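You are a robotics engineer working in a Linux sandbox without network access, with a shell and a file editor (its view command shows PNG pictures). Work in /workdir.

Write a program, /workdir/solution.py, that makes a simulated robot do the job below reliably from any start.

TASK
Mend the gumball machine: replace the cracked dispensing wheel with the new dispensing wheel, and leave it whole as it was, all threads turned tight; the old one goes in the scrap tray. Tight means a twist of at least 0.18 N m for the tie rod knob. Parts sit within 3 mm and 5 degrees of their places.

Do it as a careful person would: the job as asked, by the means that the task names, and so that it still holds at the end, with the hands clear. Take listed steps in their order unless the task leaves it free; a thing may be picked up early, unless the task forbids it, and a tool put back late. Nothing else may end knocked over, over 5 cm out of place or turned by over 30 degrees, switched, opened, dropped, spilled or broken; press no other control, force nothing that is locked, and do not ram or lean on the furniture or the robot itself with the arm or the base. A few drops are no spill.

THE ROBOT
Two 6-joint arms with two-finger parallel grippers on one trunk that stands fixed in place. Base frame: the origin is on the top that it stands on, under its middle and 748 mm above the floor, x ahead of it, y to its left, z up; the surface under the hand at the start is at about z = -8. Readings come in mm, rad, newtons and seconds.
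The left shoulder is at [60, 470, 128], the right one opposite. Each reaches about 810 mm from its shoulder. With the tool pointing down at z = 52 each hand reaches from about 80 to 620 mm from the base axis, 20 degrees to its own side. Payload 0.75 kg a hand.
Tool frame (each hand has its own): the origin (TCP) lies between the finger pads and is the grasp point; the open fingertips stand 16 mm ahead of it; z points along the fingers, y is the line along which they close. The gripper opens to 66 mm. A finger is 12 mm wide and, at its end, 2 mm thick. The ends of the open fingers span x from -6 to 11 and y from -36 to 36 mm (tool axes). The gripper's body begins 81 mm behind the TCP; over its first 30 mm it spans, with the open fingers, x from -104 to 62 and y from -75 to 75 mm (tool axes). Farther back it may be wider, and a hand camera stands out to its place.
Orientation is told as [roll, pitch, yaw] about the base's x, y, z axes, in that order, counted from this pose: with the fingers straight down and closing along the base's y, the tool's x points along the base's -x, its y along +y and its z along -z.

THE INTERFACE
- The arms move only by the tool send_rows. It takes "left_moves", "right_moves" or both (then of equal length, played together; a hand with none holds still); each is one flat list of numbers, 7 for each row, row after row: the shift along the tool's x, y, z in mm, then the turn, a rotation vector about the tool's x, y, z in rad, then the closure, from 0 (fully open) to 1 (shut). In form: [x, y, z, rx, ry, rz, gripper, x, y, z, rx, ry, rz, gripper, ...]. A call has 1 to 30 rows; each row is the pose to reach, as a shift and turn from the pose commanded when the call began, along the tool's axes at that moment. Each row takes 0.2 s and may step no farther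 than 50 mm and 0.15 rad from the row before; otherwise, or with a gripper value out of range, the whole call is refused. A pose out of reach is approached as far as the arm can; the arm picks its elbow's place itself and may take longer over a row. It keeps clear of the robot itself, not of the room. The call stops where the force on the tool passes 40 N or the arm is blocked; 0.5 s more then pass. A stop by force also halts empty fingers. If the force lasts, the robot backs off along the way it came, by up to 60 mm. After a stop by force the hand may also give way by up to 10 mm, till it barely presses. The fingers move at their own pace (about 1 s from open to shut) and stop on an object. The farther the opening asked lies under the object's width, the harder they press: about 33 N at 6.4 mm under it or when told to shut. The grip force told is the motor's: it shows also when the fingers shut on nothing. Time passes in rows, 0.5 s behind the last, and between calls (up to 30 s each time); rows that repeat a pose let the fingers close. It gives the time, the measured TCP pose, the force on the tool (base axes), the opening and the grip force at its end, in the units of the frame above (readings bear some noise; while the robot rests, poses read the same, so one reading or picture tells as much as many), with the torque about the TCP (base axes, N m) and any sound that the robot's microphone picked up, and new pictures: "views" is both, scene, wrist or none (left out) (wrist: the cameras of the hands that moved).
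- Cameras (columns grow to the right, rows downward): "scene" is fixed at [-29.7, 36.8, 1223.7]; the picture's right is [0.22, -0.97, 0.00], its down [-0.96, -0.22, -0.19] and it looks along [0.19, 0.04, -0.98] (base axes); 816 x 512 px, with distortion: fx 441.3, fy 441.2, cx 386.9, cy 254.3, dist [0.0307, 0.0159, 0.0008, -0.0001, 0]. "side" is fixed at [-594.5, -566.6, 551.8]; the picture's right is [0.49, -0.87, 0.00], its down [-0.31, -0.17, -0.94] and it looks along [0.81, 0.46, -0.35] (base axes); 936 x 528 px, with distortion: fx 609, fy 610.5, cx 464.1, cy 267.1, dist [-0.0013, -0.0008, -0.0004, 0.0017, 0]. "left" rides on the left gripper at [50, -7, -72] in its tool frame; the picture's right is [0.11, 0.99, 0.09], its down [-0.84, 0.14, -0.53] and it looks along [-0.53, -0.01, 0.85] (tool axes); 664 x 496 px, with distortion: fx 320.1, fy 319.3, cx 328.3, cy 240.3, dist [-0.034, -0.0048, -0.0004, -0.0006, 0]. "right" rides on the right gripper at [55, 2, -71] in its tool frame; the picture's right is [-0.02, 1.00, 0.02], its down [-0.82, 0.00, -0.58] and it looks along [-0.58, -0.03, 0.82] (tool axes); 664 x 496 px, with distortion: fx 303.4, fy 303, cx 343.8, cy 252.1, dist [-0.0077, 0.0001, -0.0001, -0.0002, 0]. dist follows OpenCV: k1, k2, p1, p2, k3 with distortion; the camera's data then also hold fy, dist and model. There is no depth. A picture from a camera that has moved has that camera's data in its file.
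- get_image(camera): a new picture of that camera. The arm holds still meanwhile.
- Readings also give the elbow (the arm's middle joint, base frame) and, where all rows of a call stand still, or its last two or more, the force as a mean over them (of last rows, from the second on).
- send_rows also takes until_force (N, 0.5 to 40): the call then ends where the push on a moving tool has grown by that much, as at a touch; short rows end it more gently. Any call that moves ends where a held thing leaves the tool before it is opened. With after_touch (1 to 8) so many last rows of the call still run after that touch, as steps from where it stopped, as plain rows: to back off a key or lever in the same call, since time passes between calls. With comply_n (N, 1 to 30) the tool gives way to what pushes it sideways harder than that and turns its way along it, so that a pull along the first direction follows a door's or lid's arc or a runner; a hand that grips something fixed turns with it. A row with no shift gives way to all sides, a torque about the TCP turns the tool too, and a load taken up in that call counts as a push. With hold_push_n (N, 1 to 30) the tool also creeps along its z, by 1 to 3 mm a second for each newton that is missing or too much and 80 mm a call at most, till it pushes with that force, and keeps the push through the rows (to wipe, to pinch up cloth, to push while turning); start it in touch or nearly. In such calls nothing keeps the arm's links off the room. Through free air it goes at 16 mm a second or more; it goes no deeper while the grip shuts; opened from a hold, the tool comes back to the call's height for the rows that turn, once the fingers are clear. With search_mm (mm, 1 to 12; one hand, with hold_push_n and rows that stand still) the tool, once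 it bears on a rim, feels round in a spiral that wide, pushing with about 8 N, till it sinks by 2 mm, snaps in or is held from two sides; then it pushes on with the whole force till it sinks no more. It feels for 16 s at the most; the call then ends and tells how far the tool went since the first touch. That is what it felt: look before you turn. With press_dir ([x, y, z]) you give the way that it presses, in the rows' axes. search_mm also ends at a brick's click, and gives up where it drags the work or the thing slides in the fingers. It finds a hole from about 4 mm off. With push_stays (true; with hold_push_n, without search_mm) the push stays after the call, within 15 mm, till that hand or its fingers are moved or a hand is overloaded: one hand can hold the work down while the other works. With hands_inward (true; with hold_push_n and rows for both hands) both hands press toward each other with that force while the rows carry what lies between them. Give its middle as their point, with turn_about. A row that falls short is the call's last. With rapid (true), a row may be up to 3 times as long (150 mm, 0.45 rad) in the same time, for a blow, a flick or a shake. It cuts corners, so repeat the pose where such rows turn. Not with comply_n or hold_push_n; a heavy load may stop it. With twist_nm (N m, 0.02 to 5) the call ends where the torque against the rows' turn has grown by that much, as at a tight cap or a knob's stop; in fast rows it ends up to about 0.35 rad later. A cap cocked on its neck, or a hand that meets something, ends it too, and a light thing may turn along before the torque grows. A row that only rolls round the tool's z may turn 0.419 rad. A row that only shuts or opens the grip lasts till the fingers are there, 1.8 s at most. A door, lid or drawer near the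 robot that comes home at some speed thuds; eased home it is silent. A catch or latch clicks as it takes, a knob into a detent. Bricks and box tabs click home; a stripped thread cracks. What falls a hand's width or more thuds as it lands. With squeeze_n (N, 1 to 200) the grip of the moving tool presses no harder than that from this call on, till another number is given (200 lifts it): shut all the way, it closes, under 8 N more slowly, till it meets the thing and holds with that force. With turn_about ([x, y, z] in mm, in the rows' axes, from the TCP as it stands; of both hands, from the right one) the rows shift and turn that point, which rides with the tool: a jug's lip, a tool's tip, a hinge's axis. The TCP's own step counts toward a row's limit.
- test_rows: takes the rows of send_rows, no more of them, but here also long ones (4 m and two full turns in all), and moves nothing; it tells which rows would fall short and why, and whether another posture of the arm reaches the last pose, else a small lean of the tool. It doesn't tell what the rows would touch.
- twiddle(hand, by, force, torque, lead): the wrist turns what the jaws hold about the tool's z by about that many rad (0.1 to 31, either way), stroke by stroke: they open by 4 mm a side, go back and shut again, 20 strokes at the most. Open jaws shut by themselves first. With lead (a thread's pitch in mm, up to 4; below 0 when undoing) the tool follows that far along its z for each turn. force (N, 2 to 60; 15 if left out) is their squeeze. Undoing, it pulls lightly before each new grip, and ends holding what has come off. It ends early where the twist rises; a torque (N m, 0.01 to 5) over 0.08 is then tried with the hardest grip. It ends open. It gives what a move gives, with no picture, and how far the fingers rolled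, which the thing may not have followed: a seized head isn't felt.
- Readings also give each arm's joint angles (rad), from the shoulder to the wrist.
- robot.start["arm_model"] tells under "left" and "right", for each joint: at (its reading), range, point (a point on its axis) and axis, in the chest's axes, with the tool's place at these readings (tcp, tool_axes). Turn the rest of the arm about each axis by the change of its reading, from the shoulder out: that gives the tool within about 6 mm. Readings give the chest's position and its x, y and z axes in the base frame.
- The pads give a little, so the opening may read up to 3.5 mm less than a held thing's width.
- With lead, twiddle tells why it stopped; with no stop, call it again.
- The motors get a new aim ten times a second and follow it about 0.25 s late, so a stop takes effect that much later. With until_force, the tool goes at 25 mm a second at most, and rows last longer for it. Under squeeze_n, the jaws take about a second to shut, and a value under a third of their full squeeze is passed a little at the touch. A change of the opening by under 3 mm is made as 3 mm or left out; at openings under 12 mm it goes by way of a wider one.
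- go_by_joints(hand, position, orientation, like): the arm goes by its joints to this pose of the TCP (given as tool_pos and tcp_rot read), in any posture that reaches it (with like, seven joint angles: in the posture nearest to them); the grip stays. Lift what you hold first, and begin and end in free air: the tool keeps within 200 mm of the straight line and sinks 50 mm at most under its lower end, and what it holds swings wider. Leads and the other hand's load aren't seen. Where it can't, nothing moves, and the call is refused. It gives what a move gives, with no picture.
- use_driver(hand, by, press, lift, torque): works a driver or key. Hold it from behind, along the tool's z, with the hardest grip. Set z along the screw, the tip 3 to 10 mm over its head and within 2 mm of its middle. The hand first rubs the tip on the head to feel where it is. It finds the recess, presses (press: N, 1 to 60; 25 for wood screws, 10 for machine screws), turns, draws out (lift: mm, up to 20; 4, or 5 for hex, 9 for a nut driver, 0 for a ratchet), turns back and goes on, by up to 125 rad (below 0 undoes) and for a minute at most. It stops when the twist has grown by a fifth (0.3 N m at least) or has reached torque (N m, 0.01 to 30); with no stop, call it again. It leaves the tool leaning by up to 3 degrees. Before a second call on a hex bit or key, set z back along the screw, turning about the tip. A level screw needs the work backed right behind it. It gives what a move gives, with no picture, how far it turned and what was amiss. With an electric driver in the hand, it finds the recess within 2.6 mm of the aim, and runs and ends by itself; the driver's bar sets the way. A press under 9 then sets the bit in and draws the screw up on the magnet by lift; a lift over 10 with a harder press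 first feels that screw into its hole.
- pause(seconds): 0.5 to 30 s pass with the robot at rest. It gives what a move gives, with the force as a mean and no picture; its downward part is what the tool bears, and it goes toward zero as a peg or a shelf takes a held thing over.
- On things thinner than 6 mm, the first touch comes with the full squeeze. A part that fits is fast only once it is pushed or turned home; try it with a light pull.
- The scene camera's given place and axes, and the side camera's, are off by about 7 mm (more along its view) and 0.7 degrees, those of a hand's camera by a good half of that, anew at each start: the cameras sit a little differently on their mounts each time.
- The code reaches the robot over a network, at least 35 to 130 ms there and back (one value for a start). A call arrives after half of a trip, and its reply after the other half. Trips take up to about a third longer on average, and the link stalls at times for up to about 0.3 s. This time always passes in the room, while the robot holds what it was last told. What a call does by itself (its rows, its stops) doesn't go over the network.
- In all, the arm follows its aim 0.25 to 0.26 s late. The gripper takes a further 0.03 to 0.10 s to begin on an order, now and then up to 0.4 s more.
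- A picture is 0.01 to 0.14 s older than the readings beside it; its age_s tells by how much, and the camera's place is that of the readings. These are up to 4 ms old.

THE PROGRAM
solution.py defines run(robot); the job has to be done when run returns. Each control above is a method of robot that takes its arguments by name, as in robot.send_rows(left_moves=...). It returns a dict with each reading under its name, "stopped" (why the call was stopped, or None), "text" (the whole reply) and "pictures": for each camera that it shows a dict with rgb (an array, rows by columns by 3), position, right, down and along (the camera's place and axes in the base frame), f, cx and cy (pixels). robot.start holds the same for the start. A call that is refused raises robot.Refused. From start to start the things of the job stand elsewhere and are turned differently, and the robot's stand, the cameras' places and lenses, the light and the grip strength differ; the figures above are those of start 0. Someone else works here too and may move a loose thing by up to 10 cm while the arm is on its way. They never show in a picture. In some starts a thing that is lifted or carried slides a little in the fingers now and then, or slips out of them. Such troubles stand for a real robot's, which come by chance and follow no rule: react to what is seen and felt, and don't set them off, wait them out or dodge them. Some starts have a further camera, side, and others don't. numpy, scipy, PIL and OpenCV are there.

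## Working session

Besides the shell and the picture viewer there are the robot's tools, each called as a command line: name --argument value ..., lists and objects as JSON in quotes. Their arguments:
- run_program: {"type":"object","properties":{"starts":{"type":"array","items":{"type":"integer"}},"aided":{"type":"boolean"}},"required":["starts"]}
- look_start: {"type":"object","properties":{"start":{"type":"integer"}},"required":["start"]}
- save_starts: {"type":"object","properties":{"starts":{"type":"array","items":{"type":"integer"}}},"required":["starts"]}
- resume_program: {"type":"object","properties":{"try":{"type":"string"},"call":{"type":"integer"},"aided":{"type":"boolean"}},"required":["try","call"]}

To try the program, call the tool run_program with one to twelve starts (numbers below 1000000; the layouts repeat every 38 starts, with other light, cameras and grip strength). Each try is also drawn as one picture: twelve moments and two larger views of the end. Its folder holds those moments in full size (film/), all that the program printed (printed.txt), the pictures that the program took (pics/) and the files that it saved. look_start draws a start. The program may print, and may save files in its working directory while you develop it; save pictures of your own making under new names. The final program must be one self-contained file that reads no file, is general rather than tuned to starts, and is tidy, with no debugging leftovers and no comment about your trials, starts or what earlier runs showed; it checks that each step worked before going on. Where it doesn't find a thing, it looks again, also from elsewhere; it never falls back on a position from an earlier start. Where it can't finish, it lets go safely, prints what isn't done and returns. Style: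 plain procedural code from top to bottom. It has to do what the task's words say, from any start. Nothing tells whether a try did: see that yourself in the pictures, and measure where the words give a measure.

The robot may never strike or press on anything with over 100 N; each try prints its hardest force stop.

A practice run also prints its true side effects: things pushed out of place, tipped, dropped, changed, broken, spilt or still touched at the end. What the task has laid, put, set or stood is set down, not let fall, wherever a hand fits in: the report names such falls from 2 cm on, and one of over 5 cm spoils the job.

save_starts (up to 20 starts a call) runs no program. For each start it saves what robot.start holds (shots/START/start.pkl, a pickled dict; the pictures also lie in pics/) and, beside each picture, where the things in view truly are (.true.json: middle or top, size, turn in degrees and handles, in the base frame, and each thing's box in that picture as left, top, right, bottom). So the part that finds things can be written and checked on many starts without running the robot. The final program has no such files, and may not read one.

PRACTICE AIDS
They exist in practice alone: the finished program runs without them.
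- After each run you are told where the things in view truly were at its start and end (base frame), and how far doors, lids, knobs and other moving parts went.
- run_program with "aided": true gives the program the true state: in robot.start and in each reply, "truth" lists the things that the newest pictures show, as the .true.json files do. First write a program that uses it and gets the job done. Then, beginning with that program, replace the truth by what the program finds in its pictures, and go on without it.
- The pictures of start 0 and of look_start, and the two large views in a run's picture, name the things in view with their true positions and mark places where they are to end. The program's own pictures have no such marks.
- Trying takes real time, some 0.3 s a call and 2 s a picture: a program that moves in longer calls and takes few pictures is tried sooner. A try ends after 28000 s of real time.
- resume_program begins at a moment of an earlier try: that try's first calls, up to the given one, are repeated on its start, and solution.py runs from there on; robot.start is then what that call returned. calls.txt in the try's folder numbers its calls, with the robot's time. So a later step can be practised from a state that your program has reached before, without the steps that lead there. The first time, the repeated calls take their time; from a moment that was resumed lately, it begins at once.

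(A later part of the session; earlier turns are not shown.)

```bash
    count = {"new wheel": 3, "rod": 36}.get(name, 1)
    return KNOWN["machine"][5] + STATE["phase"] * (count == 3) + np.arange(count) * 2 * np.pi / count


def choose_heading(hand, name):
    """The heading from which a part is easiest to take and, if it goes back in, to seat."""
    def merit(heading):
        pose = grasp_pose(name, pose_of(name), heading)
        here = min(ease(hand, pose), ease(hand, backed(pose, 35, 35)))
        if name in STATE["stack"] or name in ("rod", "old wheel") or here < -30:
            return here
        above = frame(seat_of(name) + 50 * UP)
        there = max(ease(hand, grasp_pose(name, above, heading + yaw - KNOWN[name][5])) for yaw in seat_yaws(name))
        return min(here, there) + 0.2 * max(here, there)

    return max(polar(hand, KNOWN[name])[0] + np.arange(-12, 13) * 0.15, key=merit)


def check_part(hand, name):
    """From just behind a free part, see whether it is there and refine its pose."""
    view = shoot(hand)
    if name != "rod":
        return recognize(name, view, [KNOWN[name][:2]])
    if name not in STATE["stack"]:
        return locate(name, [view], [0, 0, 3, 0.04, 0.04], 20, 0.35)
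    sight = locate("lid", [view], [5, 5, 1], 20, 0.35)
    off = (KNOWN["lid"][:2] - KNOWN[name][:2]) / (120 * KNOWN[name][6])
    KNOWN[name][3:5] = -off[1], off[0]
    return sight


def take(hand, name):
    """Grip a part, wherever it has got to."""
    width = GRASPS[name][1] * KNOWN[name][6]
    for _ in range(6):
        heading, before = choose_heading(hand, name), KNOWN[name].copy()
        STATE["grip"][hand] = max(0.0, 1 - (width + 22) / 66)
        travel(hand, backed(grasp_pose(name, pose_of(name), heading), 35, 35))
        if not check_part(hand, name):
            find_again(hand, name)
            continue
        change = np.abs(KNOWN[name] - before)
        if change[:2].max() > 12 or (change[5] > 0.25 and name not in STATE["stack"]):
            continue
        pose = grasp_pose(name, pose_of(name), heading)
        settle(hand, backed(pose, 18, 5), 2.0)
        settle(hand, pose, 1.1, 5.0)
        STATE["width"] = set_gap(hand, 0)
        if abs(STATE["width"] - width) < 3:
            STATE["held"][name] = hand, np.linalg.inv(tool(hand))
            return
        set_gap(hand, width + 22)
        move(hand, backed(pose, 18, 5), backed(pose, 35, 35), step=10)
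    raise Stuck("the %s cannot be gripped" % name)


def find_again(hand, name):
    """Look for a part that is not where it was believed: on the machine, then on the table."""
    sight_machine(hand)
    if name in STATE["stack"]:
        return
    if name == "rod":
        raise Stuck("the tie rod is out of its stand")
    search_table(name, [hand], KNOWN[name][6])


def lift(hand, name):
    """Draw a held part straight up out of whatever it sits in."""
    rise = 15.0
    if name in STATE["stack"]:
        rise += SEATS[name][1][0] * KNOWN[name][6]
        STATE["stack"].remove(name)
    elif name == "rod":
        rise += stand_top()[2] - KNOWN[name][2]
    if not move(hand, shifted(tool(hand), rise * UP), step=7):
        raise Stuck("the %s does not come free" % name)


def check_grip(hand, name, more_views=()):
    """Measure how a part lies in the fingers."""
    spread = [3, 3, 4, 0.03, 0.03] if name == "rod" else [6, 6, 4, 0.06, 0.06, 0.1 * name.endswith("wheel")]
    return locate(name, [shoot(hand), *more_views], spread, 20, 0.35)


def stand_top():
    return apply(scaled_pose("stand"), 53.5 * UP)


def put(hand, name, target, yaws, mouths=(), slack=2.5, helper=None):
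    """Carry the held part over target(), feel it down till it bears, and let go once it is home."""
    def goal(yaw):
        return frame(target(), turn(yaw * UP)) @ np.linalg.inv(pose_of(name)) @ tool(hand)

    top = max(mouths, default=0)
    yaw = max(yaws, key=lambda yaw: min(ease(hand, goal(yaw)), ease(hand, shifted(goal(yaw), (top + 15) * UP))))
    for attempt, peck in enumerate(PECKS):
        for _ in range(3):
            aimed = goal(yaw)
            travel(hand, shifted(aimed, (top + (10 if attempt else 15)) * UP))
            check_grip(hand, name, helper() if helper else ())
            if np.linalg.norm(goal(yaw)[:3, 3] - aimed[:3, 3]) < 10:
                break
        pose = goal(yaw)
        pose = shifted(pose, turn(heading_of(pose) * UP)[:, :2] @ peck * (3.0 if name == "rod" else 1.5))
        foot = apply(np.linalg.inv(tool(hand)), pose_of(name)[:3, 3])
        settle(hand, shifted(pose, (top + 6) * UP), 0.8 if mouths else 3.0, 5.0, foot)
        if lower(hand, pose, mouths) < slack:
            break
        move(hand, shifted(pose, (top + 10) * UP), step=7)
    else:
        raise Stuck("the %s does not go into its place" % name)
    let_go_of(name)
    set_gap(hand, STATE["width"] + 22)
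    move(hand, backed(tool(hand), 16, 7), backed(tool(hand), 35, 35), step=8)


def transfer(hand, name, deliver, *details):
    """Take a part and deliver it, anew if it slips out or does not end up right."""
    for _ in range(5):
        try:
            take(hand, name)
            lift(hand, name)
            if deliver(hand, name, *details):
                return
        except Slipped:
            print("The %s slipped out of the fingers." % name)
            recover(hand, name)
    raise Stuck("the %s does not stay where it belongs" % name)


def recover(hand, name):
    """Work out where a part that slipped has come to lie."""
    set_gap(hand, STATE["width"] + 22)
    move(hand, backed(tool(hand), 35, 20), step=10)
    if np.linalg.norm(KNOWN[name][:2] - KNOWN["machine"][:2]) < 30:
        STATE["stack"].append(name)
        KNOWN[name][:5] = *seat_of(name), 0, 0
    else:
        KNOWN[name][2:5] = STATE["table"], 0, 0


ANY_YAW = np.arange(36) * np.pi / 18


def into_stand(hand, name):
    depth = 0.8 * (stand_top()[2] - STATE["table"])
    put(hand, name, lambda: stand_top() - depth * UP, ANY_YAW, [depth], depth - 18)
    return True


def onto_table(hand, name, spot):
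    put(hand, name, lambda: spot, ANY_YAW, slack=8)
    return True


def into_tray(hand, name):
    def follow_tray():
        pose = tool(hand)
        travel(hand, frame(backed(pose, 60, 130)[:3, 3], pose[:3, :3]))
        view = shoot(hand)
        locate("tray", [view], [20, 20, 0, 0, 0, 0.3], 20) or recognize("tray", view)
        travel(hand, shifted(pose, 40 * UP))
        return ()

    put(hand, name, lambda: KNOWN["tray"][:3] + 4 * UP, ANY_YAW, slack=8)
    check_part(hand, name)
    inspect(hand, "tray", 260, [0])
    inside = np.abs(apply(np.linalg.inv(scaled_pose("tray")), KNOWN[name][:3]))
    return (inside < [45, 30, 12]).all()


def into_machine(hand, name):
    def keep_watch():
        watch_machine(other(hand))
        return ()

    def watch_rod():
        side = other(hand)
        travel(side, aim(side, KNOWN["lid"][:3] + 40 * UP, 200, np.sign(shoulder(side)[1]) * 0.45, 0.75))
        return [shoot(side)]

    def target():
        below = KNOWN["globe"] if name == "lid" else KNOWN["lid"] if name == "rod" else KNOWN["machine"]
        return np.r_[below[:2], seat_of(name)[2]]

    mouths = [mouth * KNOWN[name][6] for mouth in SEATS[name][1]]
    put(hand, name, target, seat_yaws(name), mouths, 3.5, watch_rod if name == "rod" else keep_watch)
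    STATE["stack"].append(name)
    if name == "rod":
        return True
    seen = locate(name, [shoot(hand)], [5, 5, 3, 0.05, 0.05, 0.2 * (name == "new wheel")], 20)
    off = KNOWN[name][:3] - seat_of(name)
    turned = np.abs(wrap(KNOWN[name][5] - seat_yaws(name))).min()
    return seen and np.abs(off).max() < 4.5 and np.hypot(*KNOWN[name][3:5]) < 0.05 and turned < 0.06


# ---------------------------------------------------------------- the tie rod's thread

STROKE = 4.4
LEAD = 1.25 / (2 * np.pi)


def knob_pose(hand, out, spin):
    """The tool upright round the knob, which stands out by so many mm."""
    place = apply(scaled_pose("machine"), 248 * UP) + (20 + out) * UP
    return frame(place, hand_axes(polar(hand, place)[0], 0, spin))


def reach_knob(hand, out):
    sight_machine(hand)
    pose = knob_pose(hand, out, 0)
    STATE["grip"][hand] = 0.25
    travel(hand, backed(pose, 55, 12))
    settle(hand, pose, 2.0)


def grip_knob(hand, out, spin):
    """Roll the open hand to a spin, centre it on the machine's axis and shut it on the knob."""
    width = GRASPS["rod"][1] * KNOWN["rod"][6]
    roll(hand, spin - STATE["joints"][hand][5] - KNOWN[hand][5])
    for _ in range(3):
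        watch_machine(other(hand))
        settle(hand, knob_pose(hand, out, spin), 1.2)
        if abs(set_gap(hand, 0) - width) < 3:
            return
        set_gap(hand, width + 16)
    raise Stuck("the knob cannot be gripped")


def release_knob(hand):
    set_gap(hand, GRASPS["rod"][1] * KNOWN["rod"][6] + 16)


def leave_knob(hand):
    roll(hand, -STATE["joints"][hand][5])
    move(hand, backed(tool(hand), 55, 10), step=15)
    rest(hand)


def rod_is_free(hand):
    """Pull lightly on the knob and see whether the lid stays behind."""
    def lid_below_tool():
        before = KNOWN["lid"].copy()
        seen = locate("lid", [shoot(hand)], [2, 2, 8], 20, 0.3)
        depth, KNOWN["lid"] = tool(hand)[2, 3] - KNOWN["lid"][2], before
        return depth if seen else np.nan

    pose, first = tool(hand), lid_below_tool()
    move(hand, shifted(pose, 8 * UP), step=3)
    gained = lid_below_tool() - first
    move(hand, pose, step=3)
    return gained > 3


def unscrew(hand):
    reach_knob(hand, 0)
    for stroke in range(1, 18):
        grip_knob(hand, min((stroke - 1) * STROKE * LEAD, 8), STROKE / 2)
        roll(hand, -STROKE, -1.5)
        free = stroke > 10 and stroke % 2 and rod_is_free(hand)
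        release_knob(hand)
        if free:
            return leave_knob(hand)
    raise Stuck("the tie rod does not come out of its thread")


def tighten(hand):
    """Turn in small steps till the twist is well over what is asked. Returns the twist reached."""
    grip_knob(hand, 0, -1.2)
    twists = []
    for _ in range(20):
        twists.append(roll(hand, 0.06)[hand + "_torque"][2] - STATE["drag"])
        if len(twists) > 1 and min(twists[-2:]) > 0.32:
            break
    release_knob(hand)
    return np.mean(sorted(twists)[-3:])


def screw_in(hand):
    reach_knob(hand, 8)
    drags = []
    for stroke in range(20):
        grip_knob(hand, max(8 - stroke * STROKE * LEAD, 0), -STROKE / 2)
        reply = roll(hand, STROKE, 1.5, 0.3, twist_nm=0.2)
        release_knob(hand)
        if not reply["stopped"]:
            drags.append(reply[hand + "_torque"][2])
        elif len(drags) > 3:
            STATE["drag"] = np.median(drags)
            if tighten(hand) > 0.22:
                return leave_knob(hand)
    raise Stuck("the tie rod does not come tight")


# ---------------------------------------------------------------- the job

def mend(todo):
    """Do the job, striking each stage off todo when it is done."""
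    calibrate()
    scale = KNOWN["machine"][6]
    search_table("tray", HANDS[::-1], 1.0)
    fitter = min(HANDS, key=lambda hand: polar(hand, KNOWN["tray"])[1])
    opener = other(fitter)
    search_table("new wheel", [fitter], scale)
    search_table("stand", [opener], scale)
    inspect(opener, "stand", 190, [-0.6, 0.6])

    unscrew(min(HANDS, key=lambda hand: polar(hand, KNOWN["machine"])[1]))
    sight_machine(opener)
    transfer(opener, "rod", into_stand)
    for name in ("lid", "globe"):
        transfer(opener, name, onto_table, find_free_spot(opener, name))
    todo.pop(0)

    inspect(fitter, "tray", 260, [0])
    sight_machine(fitter)
    if not recognize("old wheel", shoot(fitter), [KNOWN["old wheel"][:2]]):
        raise Stuck("the cracked wheel cannot be made out")
    STATE["phase"] = KNOWN["old wheel"][5] - KNOWN["machine"][5]
    transfer(fitter, "old wheel", into_tray)
    todo.pop(0)

    transfer(fitter, "new wheel", into_machine)
    todo.pop(0)

    sight_machine(opener)
    for name in ("globe", "lid", "rod"):
        transfer(opener, name, into_machine)
    todo.pop(0)

    rest(opener)
    screw_in(min(HANDS, key=lambda hand: polar(hand, KNOWN["machine"])[1]))
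    todo.pop(0)


def run(robot):
    KNOWN.clear()
    STATE.update(robot=robot, mount={}, held={}, stack=[], watcher=None, phase=0.0,
                 grip=dict.fromkeys(HANDS, 0.0), lead=dict.fromkeys(HANDS, np.zeros(6)))
    load_arms(robot.start)
    for hand in HANDS:
        make_view(hand, robot.start["pictures"][hand])
    todo = ["opening the machine", "scrapping the cracked wheel", "fitting the new wheel", "closing the machine",
            "tightening the knob"]
    try:
        mend(todo)
        print("The machine is mended.")
    except (Stuck, robot.Refused) as trouble:
        print("Stopped: %s. Not done: %s." % (trouble, ", ".join(todo)))
E
cat > dev/z_debug.py <<'E'


# ================================================================ DEBUG (dev builds only)
import pickle as _pickle, traceback as _tb, copy as _copy, time as _time
np.set_printoptions(precision=2, suppress=True, linewidth=220)
_D = {"depth": 0, "n": 0, "truth": {}, "calls": 0, "quiet": 0}
_TRUE = {"old wheel": "cracked dispensing wheel", "new wheel": "new dispensing wheel", "globe": "machine globe", "lid": "machine lid", "rod": "tie rod knob", "tray": "scrap tray"}
_MID = {"old wheel": 16.4, "new wheel": 16.4, "globe": 60.5, "lid": 14, "rod": 77, "tray": 17}


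def _log(*a):
    with open("log.txt", "a") as f:
        print("%6.1f #%d" % (STATE.get("reading", {}).get("clock", 0), _D["calls"]), "  " * _D["depth"], *a, file=f)


def _short(x):
    if isinstance(x, dict):
        return "sight(%.2f n%d)" % (x.get("agreement", -1), x["count"]) if "pairs" in x else "v%s" % x.get("id") if "rgb" in x else "{}"
    if isinstance(x, np.ndarray) and x.shape == (4, 4):
        return "P%s h%.2f l%.2f" % (x[:3, 3].round(1), heading_of(x), np.arccos(np.clip(-x[2, 2], -1, 1)))
    if isinstance(x, (list, tuple)) and len(x) and isinstance(x[0], dict):
        return ",".join(map(_short, x))
    if isinstance(x, float):
        return "%.2f" % x
    return "" if callable(x) or isinstance(x, (list, tuple)) or (isinstance(x, np.ndarray) and x.size > 9) else str(x)


def _versus(name):
    if name not in KNOWN:
        return ""
    p = np.r_[pack(pose_of(name)), KNOWN[name][6:]]; p[3:6] = np.degrees(p[3:6])
    t = _D["truth"].get(_TRUE.get(name))
    out = "[%.1f %.1f %.1f | %.1f %.1f %.1f | %.3f %.2f %.2f]" % tuple(p)
    if t:
        out += " ERR %s yaw %s tilt %s" % ((apply(scaled_pose(name), _MID[name] * UP) - t["centre"]).round(1), t["yaw"], t.get("tilt"))
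    return out


def _wrap(fname, enter=True, thing=None, quiet=False):
    inner = globals()[fname]

    def outer(*a, **k):
        head = "%s(%s)" % (fname, " ".join(map(_short, a)))
        mute = _D["quiet"]
        if enter and not mute:
            _log(head)
        _D["depth"] += enter; _D["quiet"] += quiet
        try:
            r = inner(*a, **k)
        finally:
            _D["depth"] -= enter; _D["quiet"] -= quiet
        if not mute and (not enter or r is not None):
            _log(fname if enter else head, "->", _short(r), _versus(a[thing]) if thing is not None else "")
        return r
    globals()[fname] = outer


for _f in "calibrate search sight_machine inspect find_free_spot take find_again lift put transfer recover into_stand onto_table into_tray into_machine unscrew screw_in tighten rod_is_free lower grip_knob travel settle".split():
    if _f in globals():
        _wrap(_f)
_wrap("locate", False, 0); _wrap("recognize", False, 0, True)


def _snapshot():
    return _copy.deepcopy({"KNOWN": KNOWN, "STATE": {k: ({a: b for a, b in v.items() if a != "pictures"} if k == "reading" else v) for k, v in STATE.items() if k != "robot"}})


class _Robot:
    def __init__(self, robot):
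        self.robot, self.start, self.Refused = robot, robot.start, robot.Refused

    def get_image(self, camera):
        r = self.robot.get_image(camera=camera); _D["calls"] += 1; _D["n"] += 1
        _D["truth"] = {t["name"]: t for t in r.get("truth", [])}
        p = dict(r["pictures"][camera]); p["rgb"] = cv2.imencode(".jpg", np.ascontiguousarray(p["rgb"]), [1, 97, cv2.IMWRITE_JPEG_SAMPLING_FACTOR, cv2.IMWRITE_JPEG_SAMPLING_FACTOR_444])[1]
        with open("views.pkl", "ab") as f:
            _pickle.dump({"id": _D["calls"], "hand": camera, "pic": p, "truth": _D["truth"], **_snapshot()}, f)
        return r

    def send_rows(self, **k):
        r = self.robot.send_rows(**k); _D["calls"] += 1
        h = "left" if "left_moves" in k else "right"; note(r)
        extra = [l[:200] for l in r["text"].split("\n") if not l.startswith(("left_", "right_", "clock", "chest", "truth")) and "joints allow" not in l]
        _log(". %s n%d %s F%s T%s gap %.1f gf %.0f" % (h[0], len(k[h + "_moves"]) // 7, _short(tool(h)), r[h + "_ft_force"], r[h + "_torque"], r[h + "_finger_gap"], r[h + "_grasp_force"]), "!! %s" % extra if extra else "")
        return r


_shoot = shoot


def shoot(hand):
    v = _shoot(hand); v["id"] = _D["calls"]
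    return v


_calibrate = calibrate


def calibrate():
    _calibrate()
    for h in HANDS:
        _log("CAL", h, KNOWN[h] * np.r_[[1e3] * 6, 1, 1, 1, [1e3] * 3])
    _log("CAL machine", _versus("machine"), "lid", _versus("lid"))


_run = run


def run(robot):
    try:
        _run(_Robot(robot))
    except Exception:
        _log(_tb.format_exc()); print("CRASH", _tb.format_exc()[-400:])
    _log("END cpu %.0f" % _time.process_time())
E
cat > build.sh <<'E'
#!/bin/bash
cd /workdir; cat dev/a_geo.py dev/b_shapes.py dev/c_see.py dev/d_move.py dev/e_find.py dev/f_job.py > solution.py
[ -n "$1" ] && cat dev/z_debug.py >> solution.py
[ -n "$2" ] && cat dev/$2.py >> solution.py
python3 -m py_compile solution.py && wc -l solution.py
E
chmod +x build.sh; ./build.sh debug
```

```text
1320 solution.py
```

```bash
cd /workdir && cat build.sh && ls && wc -l dev/*.py && cat dev/a_geo.py
```

```text
#!/bin/bash
cd /workdir; cat dev/a_geo.py dev/b_shapes.py dev/c_see.py dev/d_move.py dev/e_find.py dev/f_job.py > solution.py
[ -n "$1" ] && cat dev/z_debug.py >> solution.py
[ -n "$2" ] && cat dev/$2.py >> solution.py
python3 -m py_compile solution.py && wc -l solution.py
__pycache__
an1.py
an2.py
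an3.py
an4.py
blob.py
build.sh
crops.py
dev
fing.py
mach.py
mont.py
off.py
old
parts.py
pics
pm.py
runs
sfm.py
shots
solution.py
start0
summ.py
summ.txt
summ2.py
  138 dev/a_geo.py
   76 dev/b_shapes.py
  214 dev/c_see.py
  190 dev/d_move.py
   24 dev/e1.py
   26 dev/e10.py
   22 dev/e11.py
   11 dev/e12.py
    9 dev/e13.py
   21 dev/e2.py
   19 dev/e3.py
   13 dev/e4.py
   13 dev/e5.py
   16 dev/e6.py
   10 dev/e7.py
   27 dev/e8.py
   22 dev/e9.py
  201 dev/e_find.py
  387 dev/f_job.py
   23 dev/kin.py
   39 dev/lib0.py
   78 dev/lib1.py
   32 dev/lib2.py
    6 dev/model0.py
  114 dev/z_debug.py
 1731 total
import cv2
import numpy as np
from scipy.spatial.transform import Rotation

HANDS = ("left", "right")
UP = np.array([0.0, 0.0, 1.0])
DOWNWARD = np.diag([-1.0, 1.0, -1.0])

# The robot, its newest readings, what the hands hold and which parts are stacked on the machine.
STATE = {}
# What is believed at present. Per hand: six joint offsets, then its camera's shift and turn.
# Per thing: its foot point, tilts about x and y, yaw, scale, and extra stretch along its x and z.
KNOWN = {}


class Stuck(Exception):
    """The job cannot go on."""


class Slipped(Exception):
    """The held part has left the fingers."""


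# ---------------------------------------------------------------- geometry

def turn(vector):
    return cv2.Rodrigues(np.array(vector, float))[0]


def turn_vector(matrix):
    return Rotation.from_matrix(matrix).as_rotvec()


def frame(place, axes=np.eye(3)):
    pose = np.eye(4)
    pose[:3, :3], pose[:3, 3] = axes, place
    return pose


def shifted(pose, shift):
    return frame(pose[:3, 3] + shift, pose[:3, :3])


def level(heading):
    return np.array([np.cos(heading), np.sin(heading), 0.0])


def apply(pose, points):
    return np.asarray(points) @ pose[:3, :3].T + pose[:3, 3]


def unpack(six):
    return frame(six[:3], turn([six[3], six[4], 0]) @ turn(six[5] * UP))


def pack(pose):
    axis = np.cross(UP, pose[:3, 2])
    tilt = axis * np.arctan2(np.linalg.norm(axis), pose[2, 2]) / max(np.linalg.norm(axis), 1e-9)
    rest = turn(-tilt) @ pose[:3, :3]
    return np.r_[pose[:3, 3], tilt[:2], np.arctan2(rest[1, 0], rest[0, 0])]


def wrap(angle, period=2 * np.pi):
    return (angle + period / 2) % period - period / 2


def forward(hand, joints, jacobian=False):
    """The tool's pose at six joint angles."""
    arm = STATE["arm"][hand]
    axes, shift, lines = np.eye(3), np.zeros(3), []
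    for angle, point, axis in zip(joints - arm["at"], arm["point"], arm["axis"]):
        lines.append((axes @ axis, axes @ point + shift))
        step = turn(axis * angle)
        shift = shift + axes @ (point - step @ point)
        axes = axes @ step
    pose = frame(shift, axes) @ arm["tool"]
    if not jacobian:
        return pose
    axis, point = np.array(lines).transpose(1, 0, 2)
    return pose, np.c_[np.cross(axis, pose[:3, 3] - point), 300 * axis].T


def inverse(hand, pose, joints):
    """Joint angles near the given ones for a tool pose, and by how much they miss it."""
    joints = np.array(joints, float)
    for _ in range(60):
        now, jacobian = forward(hand, joints, True)
        miss = np.r_[pose[:3, 3] - now[:3, 3], 300 * turn_vector(pose[:3, :3] @ now[:3, :3].T)]
        if np.abs(miss).max() < 0.01:
            break
        step = np.linalg.solve(jacobian.T @ jacobian + 4 * np.eye(6), jacobian.T @ miss)
        joints += step * min(1, 0.3 / np.abs(step).max())
    return joints, np.abs(miss).max()


def read_pose(hand):
    reading = STATE["reading"]
    axes = Rotation.from_euler("xyz", reading[hand + "_tcp_rot"]).as_matrix() @ DOWNWARD
    return frame(reading[hand + "_tool_pos"], axes)


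def note(reading):
    """Keep a reply's readings, with joint angles refined from the finer pose readings."""
    STATE["reading"] = reading
    STATE["joints"] = {hand: inverse(hand, read_pose(hand), np.delete(reading[hand + "_joint angles"], 2))[0]
                       for hand in HANDS}
    return reading


def tool(hand, moment=STATE):
    """Where the tool truly is, by the present calibration."""
    return forward(hand, moment["joints"][hand] + KNOWN[hand][:6])


def pose_of(name, moment=STATE):
    """Where a thing is, now or at the moment of a view; a held part rides with its hand."""
    pose = unpack(KNOWN[name])
    if name in moment["held"]:
        hand, undo_grasp = moment["held"][name]
        pose = tool(hand, moment) @ undo_grasp @ pose
    return pose


def load_arms(start):
    chest = frame(start["chest position"])
    STATE["arm"] = {}
    for hand in HANDS:
        model = start["arm_model"][hand]
        arm = {key: np.delete(model[key], 2, axis=0) for key in ("at", "range", "point", "axis")}
        arm["point"] = apply(chest, arm["point"])
        arm["axis"] /= np.linalg.norm(arm["axis"], axis=1, keepdims=True)
        axes = Rotation.from_matrix(np.transpose(model["tool_axes"])).as_matrix()
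        arm["tool"] = chest @ frame(model["tcp"], axes)
        STATE["arm"][hand] = arm
        KNOWN[hand] = np.zeros(12)
    note(start)
```

```bash
cd /workdir && cat dev/b_shapes.py dev/c_see.py
```

```text
# ---------------------------------------------------------------- the things' shapes

def ring(radius, height, centre=(0, 0), sides=48):
    angles = np.arange(sides) * 2 * np.pi / sides
    return np.c_[centre[0] + radius * np.cos(angles), centre[1] + radius * np.sin(angles), np.full(sides, height)]


def lathe(*profile):
    """Stacked circles, each given as (radius, height)."""
    return np.concatenate([ring(*step) for step in profile])


def slab(*profile):
    """Stacked rounded rectangles, each given as (half length, half width, corner radius, height)."""
    quarter = ring(1, 0, sides=16)[:5]
    return np.concatenate([(quarter * corner + [long - corner, wide - corner, height]) * [sx, sy, 1]
                           for long, wide, corner, height in profile for sx in (1, -1) for sy in (1, -1)])


def band(radius, low, high):
    lower, upper = ring(radius, low), ring(radius, high)
    return [(np.array([lower[i], lower[i - 1], upper[i], upper[i - 1]]), 1) for i in range(len(lower))]


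def finger_shape(gap, margin=0.0):
    """The fingers in the tool frame: their sharp front parts, then rough rear parts."""
    front = np.array([[9.18, 0, 15.74], [9.18, 1.61, 15.74], [-0.63, 0, 15.79], [-23.84, 6.29, -50],
                      [17.3, 19.51, -25], [17.3, 0, -25]]) + [0, gap / 2 - 0.56, 0]
    rear = front[[4, 3, 3, 4, 3]] + [[0.3, 0, 1], [0, -0.3, 1], [-5, -2, -35], [14, 70, -10], [0, 90, -25]]
    if margin:
        front = np.concatenate([front + margin * np.array(way) for way in ([1, 1, 1], [1, -1, 1], [-1, -1, 1])])
    return [(piece * [1, side, 1], mark) for piece, mark in ((front, 1), (rear, -1)) for side in (1, -1)]


# A shape lists convex pieces from back to front, in mm at scale 1, each with a mark. Edges show where
# the marks differ; the ground has the mark 0, and a piece with -1 only hides what is behind it.
BODY = [(slab((72.5, 72.5, 33, 0), (73.2, 73.2, 33, 12.7), (61.8, 61.8, 18.6, 17)), 1),
        (slab((61.8, 61.8, 18.6, 17), (59.9, 59.9, 26.7, 92)), 1),
        (lathe((60.3, 92), (60.3, 106.7), (57.4, 112.2)), 1)]
BULB = lathe((50, 0), (51.5, 22), (63, 43), (65, 61), (61, 81), (50, 96), (36, 103))
COVERED_BODY = BODY + [(lathe((58.5, 112), (58.5, 120)), -1), (BULB + 109 * UP, -1)]
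LID = [(lathe((34.7, 0), (34.7, 8)), 1), (lathe((35.35, 8), (35.35, 11.6), (34.1, 13)), 1),
       (lathe((19.1, 13), (19.1, 26), (17.4, 27.8)), 1)]
WHEEL = [(lathe((41.4, 0), (41.4, 11.5)), 0), (ring(41.4, 11.5), 2),
         *[(ring(11.2, 11.5, centre[1::-1], 24), 1) for centre in ring(27.4, 0, sides=3)],
         (lathe((15.5, 11.5), (15.5, 30)), -1), (ring(13, 30), 2), (ring(8.26, 29.9), 1)]
SHAPES = {
    "whole machine": COVERED_BODY + [(lathe((38, 208), (39.5, 218), (39.5, 236), (23, 250)), 0),
                                     (lathe((31.5, 210.5), (31.5, 216)), 1), (lathe((32.6, 216), (32.6, 220)), -1),
                                     *[(points + 219.7 * UP, 1) for points, _ in LID],
                                     (lathe((16.5, 247), (16.5, 270)), -1)],
    "machine": COVERED_BODY,
    "watched machine": COVERED_BODY,
    "open machine": BODY + [(ring(57.1, 114.2), 0), (ring(51, 113.7), 1),
                            (lathe((45, 100), (45, 112), (20, 132)), -1)],
    "old wheel": WHEEL,
    "new wheel": WHEEL,
    "globe": [(BULB, 0)] + band(31.35, 101.7, 107.35),
    "lid": LID,
    "seated lid": [(lathe((32.5, -11), (32.5, 0)), -1)] + LID,
    "rod": [(lathe((1, 0), (2.9, 4), (2.9, 132)), 1), (lathe((10, 131), (10, 136)), -1),
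            (lathe((15.2, 136), (15.2, 153.4), (14.7, 154)), 2), (ring(14.7, 154), 3)],
    "stand": [(slab((26.7, 26.7, 0.5, 0), (26.7, 26.7, 0.5, 53.5)), 1), (slab((26.7, 26.7, 0.5, 53.5)), 2),
              (slab((3.9, 3.9, 0.1, 53.5)), 0)],
    "tray": [(slab((72, 58, 8, 0), (74, 60, 8, 35)), 1)],
}


def shape_of(name, view):
    if name == "fingers":
        return finger_shape(view["gap"])
    if name == "machine" and "globe" not in view["stack"]:
        return SHAPES["open machine"]
    return SHAPES["seated lid" if name == "lid" and name in view["stack"] else name]


# ---------------------------------------------------------------- fitting shapes to pictures

def redness(rgb):
    red, green = rgb[..., :1], rgb[..., 1:2]
    return np.clip((red - green) / (red + green + 15) / 0.35, 0, 1)


def warmth(rgb):
    red, blue = rgb[..., :1], rgb[..., 2:]
    return (red - blue) / (red + blue + 15) / 0.25


def darkness(rgb):
    return -np.log(rgb.sum(-1, keepdims=True) + 30)


def contrast(rgb):
    """A tone of three channels, whose edges count whichever way they go."""
    return np.log(rgb + 10)


def tone_of(name):
    if name.endswith("machine") or name in ("lid", "globe"):
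        return redness
    return {"fingers": darkness, "tray": warmth}.get(name, contrast)


def make_view(hand, picture):
    """A hand camera's undistorted picture with the state that belongs to it."""
    lens = np.array([[picture["f"], 0, picture["cx"]],
                     [0, picture.get("fy", picture["f"]), picture["cy"]], [0, 0, 1]])
    rgb = np.ascontiguousarray(picture["rgb"], np.float32)
    maps = cv2.initUndistortRectifyMap(lens, np.array(picture.get("dist", np.zeros(5)), float), None, lens,
                                       rgb.shape[1::-1], cv2.CV_32FC1)
    axes = Rotation.from_matrix(np.transpose([picture["right"], picture["down"], picture["along"]])).as_matrix()
    STATE["mount"].setdefault(hand, np.linalg.inv(read_pose(hand)) @ frame(picture["position"], axes))
    return {"hand": hand, "lens": lens, "rgb": cv2.remap(rgb, *maps, cv2.INTER_LINEAR, None, cv2.BORDER_REPLICATE),
            "gap": STATE["reading"][hand + "_finger_gap"], "joints": STATE["joints"],
            "held": dict(STATE["held"]), "stack": list(STATE["stack"]), "slopes": {}}


def shoot(hand):
    return make_view(hand, STATE["robot"].get_image(camera=hand)["pictures"][hand])


def camera_pose(view):
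    fix, mount = KNOWN[view["hand"]], STATE["mount"][view["hand"]]
    return tool(view["hand"], view) @ frame(mount[:3, 3] + fix[6:9], turn(fix[9:]) @ mount[:3, :3])


def scaled_pose(name, moment=STATE):
    scale, long, tall = KNOWN[name][6:]
    return pose_of(name, moment) @ np.diag([scale * long, scale, scale * tall, 1])


def to_camera(view, name):
    """From the coordinates of a thing's shape to the camera's."""
    pose = tool(view["hand"], view) if name == "fingers" else scaled_pose(name, view)
    return np.linalg.inv(camera_pose(view)) @ pose


def project(view, points):
    flat = points[..., :2] / np.maximum(points[..., 2:], 3.0)
    return flat * view["lens"].diagonal()[:2] + view["lens"][:2, 2]


def sample(image, pixels, how=cv2.INTER_LINEAR, border=cv2.BORDER_REPLICATE):
    return cv2.remap(image, pixels.astype(np.float32), None, how, borderMode=border)


def outline(view, name, spacing=4.0):
    """The points of a thing's visible edges, and the picture directions in which the mark falls there."""
    height, width = view["rgb"].shape[:2]
    pieces, pose = shape_of(name, view), to_camera(view, name)
    layers = [(apply(pose, points), mark) for points, mark in pieces]
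    above = view["stack"][view["stack"].index(name):] if name in view["stack"] else []
    for cover in {*above, *view["held"], "fingers"} - {name}:
        shape, pose = finger_shape(view["gap"], 1.5) if cover == "fingers" else SHAPES[cover], to_camera(view, cover)
        layers += [(apply(pose, points), -1) for points, _ in shape]
    owner, hulls = np.zeros((height, width), np.uint8), []
    for index, (points, _) in enumerate(layers):
        pixels = np.clip(project(view, points), -4000, 4000)
        hull = cv2.convexHull(pixels.astype(np.float32), returnPoints=False)[:, 0]
        cv2.fillConvexPoly(owner, np.round(pixels[hull] * 8).astype(np.int32), index + 1, shift=3)
        hulls.append((pixels, hull))
    marks = np.array([0] + [mark for _, mark in layers])
    spots, normals = [], []
    for index, ((points, mark), (pixels, hull)) in enumerate(zip(pieces, hulls)):
        after = np.roll(hull, -1)
        side = pixels[after] - pixels[hull]
        length = np.linalg.norm(side, axis=1) + 1e-6
        along = np.arange(0, 0.999 * length.sum(), spacing)
        k = np.searchsorted(np.cumsum(length), along)
        share = (1 - (np.cumsum(length)[k] - along) / length[k])[:, None]
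        at = pixels[hull[k]] + share * side[k]
        out = side[k, ::-1] * [1, -1] / length[k, None]
        inside, outside, beyond = sample(owner, at + np.multiply.outer([-1.2, 1.8, 3.5], out), cv2.INTER_NEAREST)
        keep = (inside == index + 1) & (marks[outside] == marks[beyond]) & (marks[outside] != mark)
        keep &= (np.minimum(marks[outside], mark) >= 0) & (at > 8).all(1) & (at < [width - 9, height - 9]).all(1)
        depth = np.maximum(layers[index][0][:, 2:], 3.0)
        share = share * depth[hull[k]] / (share * depth[hull[k]] + (1 - share) * depth[after[k]])
        spots.append((points[hull[k]] * (1 - share) + points[after[k]] * share)[keep])
        normals.append((out * np.sign(mark - marks[outside])[:, None])[keep])
    return np.concatenate(spots), np.concatenate(normals)


def best_shift(view, tone, pixels, normals, span):
    """The shift in the picture that lays an outline best on the edges."""
    step = max(1.0, span / 14)
    if (tone, span) not in view["slopes"]:
        smooth = np.atleast_3d(cv2.GaussianBlur(tone(view["rgb"]), (0, 0), step))
        slopes = np.stack(np.gradient(smooth, axis=(1, 0)), -1) * np.float32(step)
        steepest = (slopes ** 2).sum(3).argmax(2)
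        slope = np.take_along_axis(slopes, steepest[..., None, None], 2)[:, :, 0]
        view["slopes"] = {(tone, span): slope / (np.linalg.norm(slope, axis=2, keepdims=True) + 0.05)}
    steps = np.arange(-span, span + 0.1, step)
    shifts = np.stack(np.meshgrid(steps, steps), -1).reshape(-1, 2)
    falls = -(sample(view["slopes"][tone, span], pixels + shifts[:, None]) * normals).sum(2)
    score = (np.abs(falls) if tone is contrast else falls).mean(1)
    return shifts[np.argmax(score * (1 - 0.1 * (shifts ** 2).sum(1) / span ** 2))]


def find_edges(view, tone, pixels, normals, reach):
    """Along each normal, where the tone falls most steeply, and whether that is a real edge."""
    steps = np.arange(-reach - 3, reach + 3.1, 0.5)
    line = pixels[:, None] + steps[:, None] * normals[:, None]
    across = (normals[:, ::-1] * [1, -1])[:, None]
    rgb = np.mean([sample(view["rgb"], line + k * across) for k in (-1.3, 0, 1.3)], axis=0)
    tones = tone(rgb)
    fall = (tones[:, :-6] - tones[:, 6:])[:, 3:-3]
    fall = np.linalg.norm(fall, axis=2) if tone is contrast else fall[..., 0]
    best = np.argmax(fall * (1 - 0.4 * (steps[6:-6] / reach) ** 2), axis=1)
    rows, near = np.arange(len(best))[:, None], best[:, None] + np.arange(2, 11)
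    change = rgb[rows, near - 1] - rgb[rows, near + 1]
    weight = np.maximum((change * change.sum(1, keepdims=True)).sum(2), 0) ** 2 + 1e-9
    offset = (weight * steps[near]).sum(1) / weight.sum(1)
    return pixels + offset[:, None] * normals, fall[rows[:, 0], best] > 0.1


def match(view, name, reach, span=0):
    """A sight: points of a thing's outline, paired with the edges that the picture shows near them."""
    spots, normals = outline(view, name)
    pairs = np.zeros((0, 7))
    if len(spots):
        pixels = project(view, apply(to_camera(view, name), spots))
        if span:
            pixels += best_shift(view, tone_of(name), pixels, normals, span)
        edges, good = find_edges(view, tone_of(name), pixels, normals, reach)
        pairs = np.c_[spots, normals, edges][good]
    return {"view": view, "name": name, "pairs": pairs, "count": len(spots)}


def misfit(sight):
    view, pairs = sight["view"], sight["pairs"]
    pixels = project(view, apply(to_camera(view, sight["name"]), pairs[:, :3]))
    return ((pixels - pairs[:, 5:]) * pairs[:, 3:5]).sum(1)


def agreement(sight):
    """The share of the expected outline that lies on edges."""
    return np.sum(np.abs(misfit(sight)) < 1.4) / max(sight["count"], 30)


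def adjust(sights, priors, tolerance):
    """Robust least squares on the beliefs named in priors, each given as (mean, spread)."""
    free = [(key, i) for key, (_, spread) in priors.items() for i in np.flatnonzero(spread)]
    mean, spread = (np.array([priors[key][k][i] for key, i in free], float) for k in (0, 1))
    for _ in range(3):
        normal = np.eye(len(free))
        pull = (np.array([KNOWN[key][i] for key, i in free]) - mean) / spread
        for sight in sights:
            view, name, error = sight["view"], sight["name"], misfit(sight)
            slopes = np.zeros((len(error), len(free) + 3))
            for column, (key, i) in enumerate(free):
                if key in (name, view["hand"]):
                    KNOWN[key][i] += 1e-3 * spread[column]
                    slopes[:, column] = (misfit(sight) - error) * 1e3
                    KNOWN[key][i] -= 1e-3 * spread[column]
            if name != "fingers":
                # The joints' play shifts each picture's camera a little on its own.
                points, normals = apply(to_camera(view, name), sight["pairs"][:, :3]), sight["pairs"][:, 3:5]
                for k, nudge in enumerate(0.5 * np.eye(3)):
                    slopes[:, k - 3] = ((project(view, points + nudge) - project(view, points)) * normals).sum(1)
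            weight = 1 / (1 + (error / tolerance) ** 2) ** 2 / np.clip(tolerance, 1.5, 3) ** 2
            full, side = slopes.T @ (slopes * weight[:, None]), slopes.T @ (error * weight)
            play = full[:-3, -3:] @ np.linalg.inv(full[-3:, -3:] + np.eye(3))
            normal += full[:-3, :-3] - play @ full[-3:, :-3]
            pull += side[:-3] - play @ side[-3:]
        for (key, i), step in zip(free, np.linalg.solve(normal, -pull) * spread):
            KNOWN[key][i] += step


def fit(targets, priors, span=0, reaches=(10, 6, 3, 3)):
    """Fit beliefs to (view, thing) targets from coarse to fine; returns the last sights."""
    for reach in reaches:
        sights = [match(view, name, reach, span) for view, name in targets]
        if span:
            adjust(sights, priors, 2 * span)
        adjust(sights, priors, reach / 2.5)
        span = 0
    return sights


def locate(name, views, spread, span=14, least=0.5, reaches=(8, 5, 3, 3)):
    """Refine a thing's pose near where it is believed. Returns the best sight, or None if it is not there."""
    before = KNOWN[name].copy()
    sight = max(fit([(view, name) for view in views], {name: (before, spread)}, span, reaches), key=agreement)
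    sight["agreement"], sight["pose"] = agreement(sight), KNOWN[name].copy()
    if sight["agreement"] >= least:
        return sight
    KNOWN[name] = before
    return None
```

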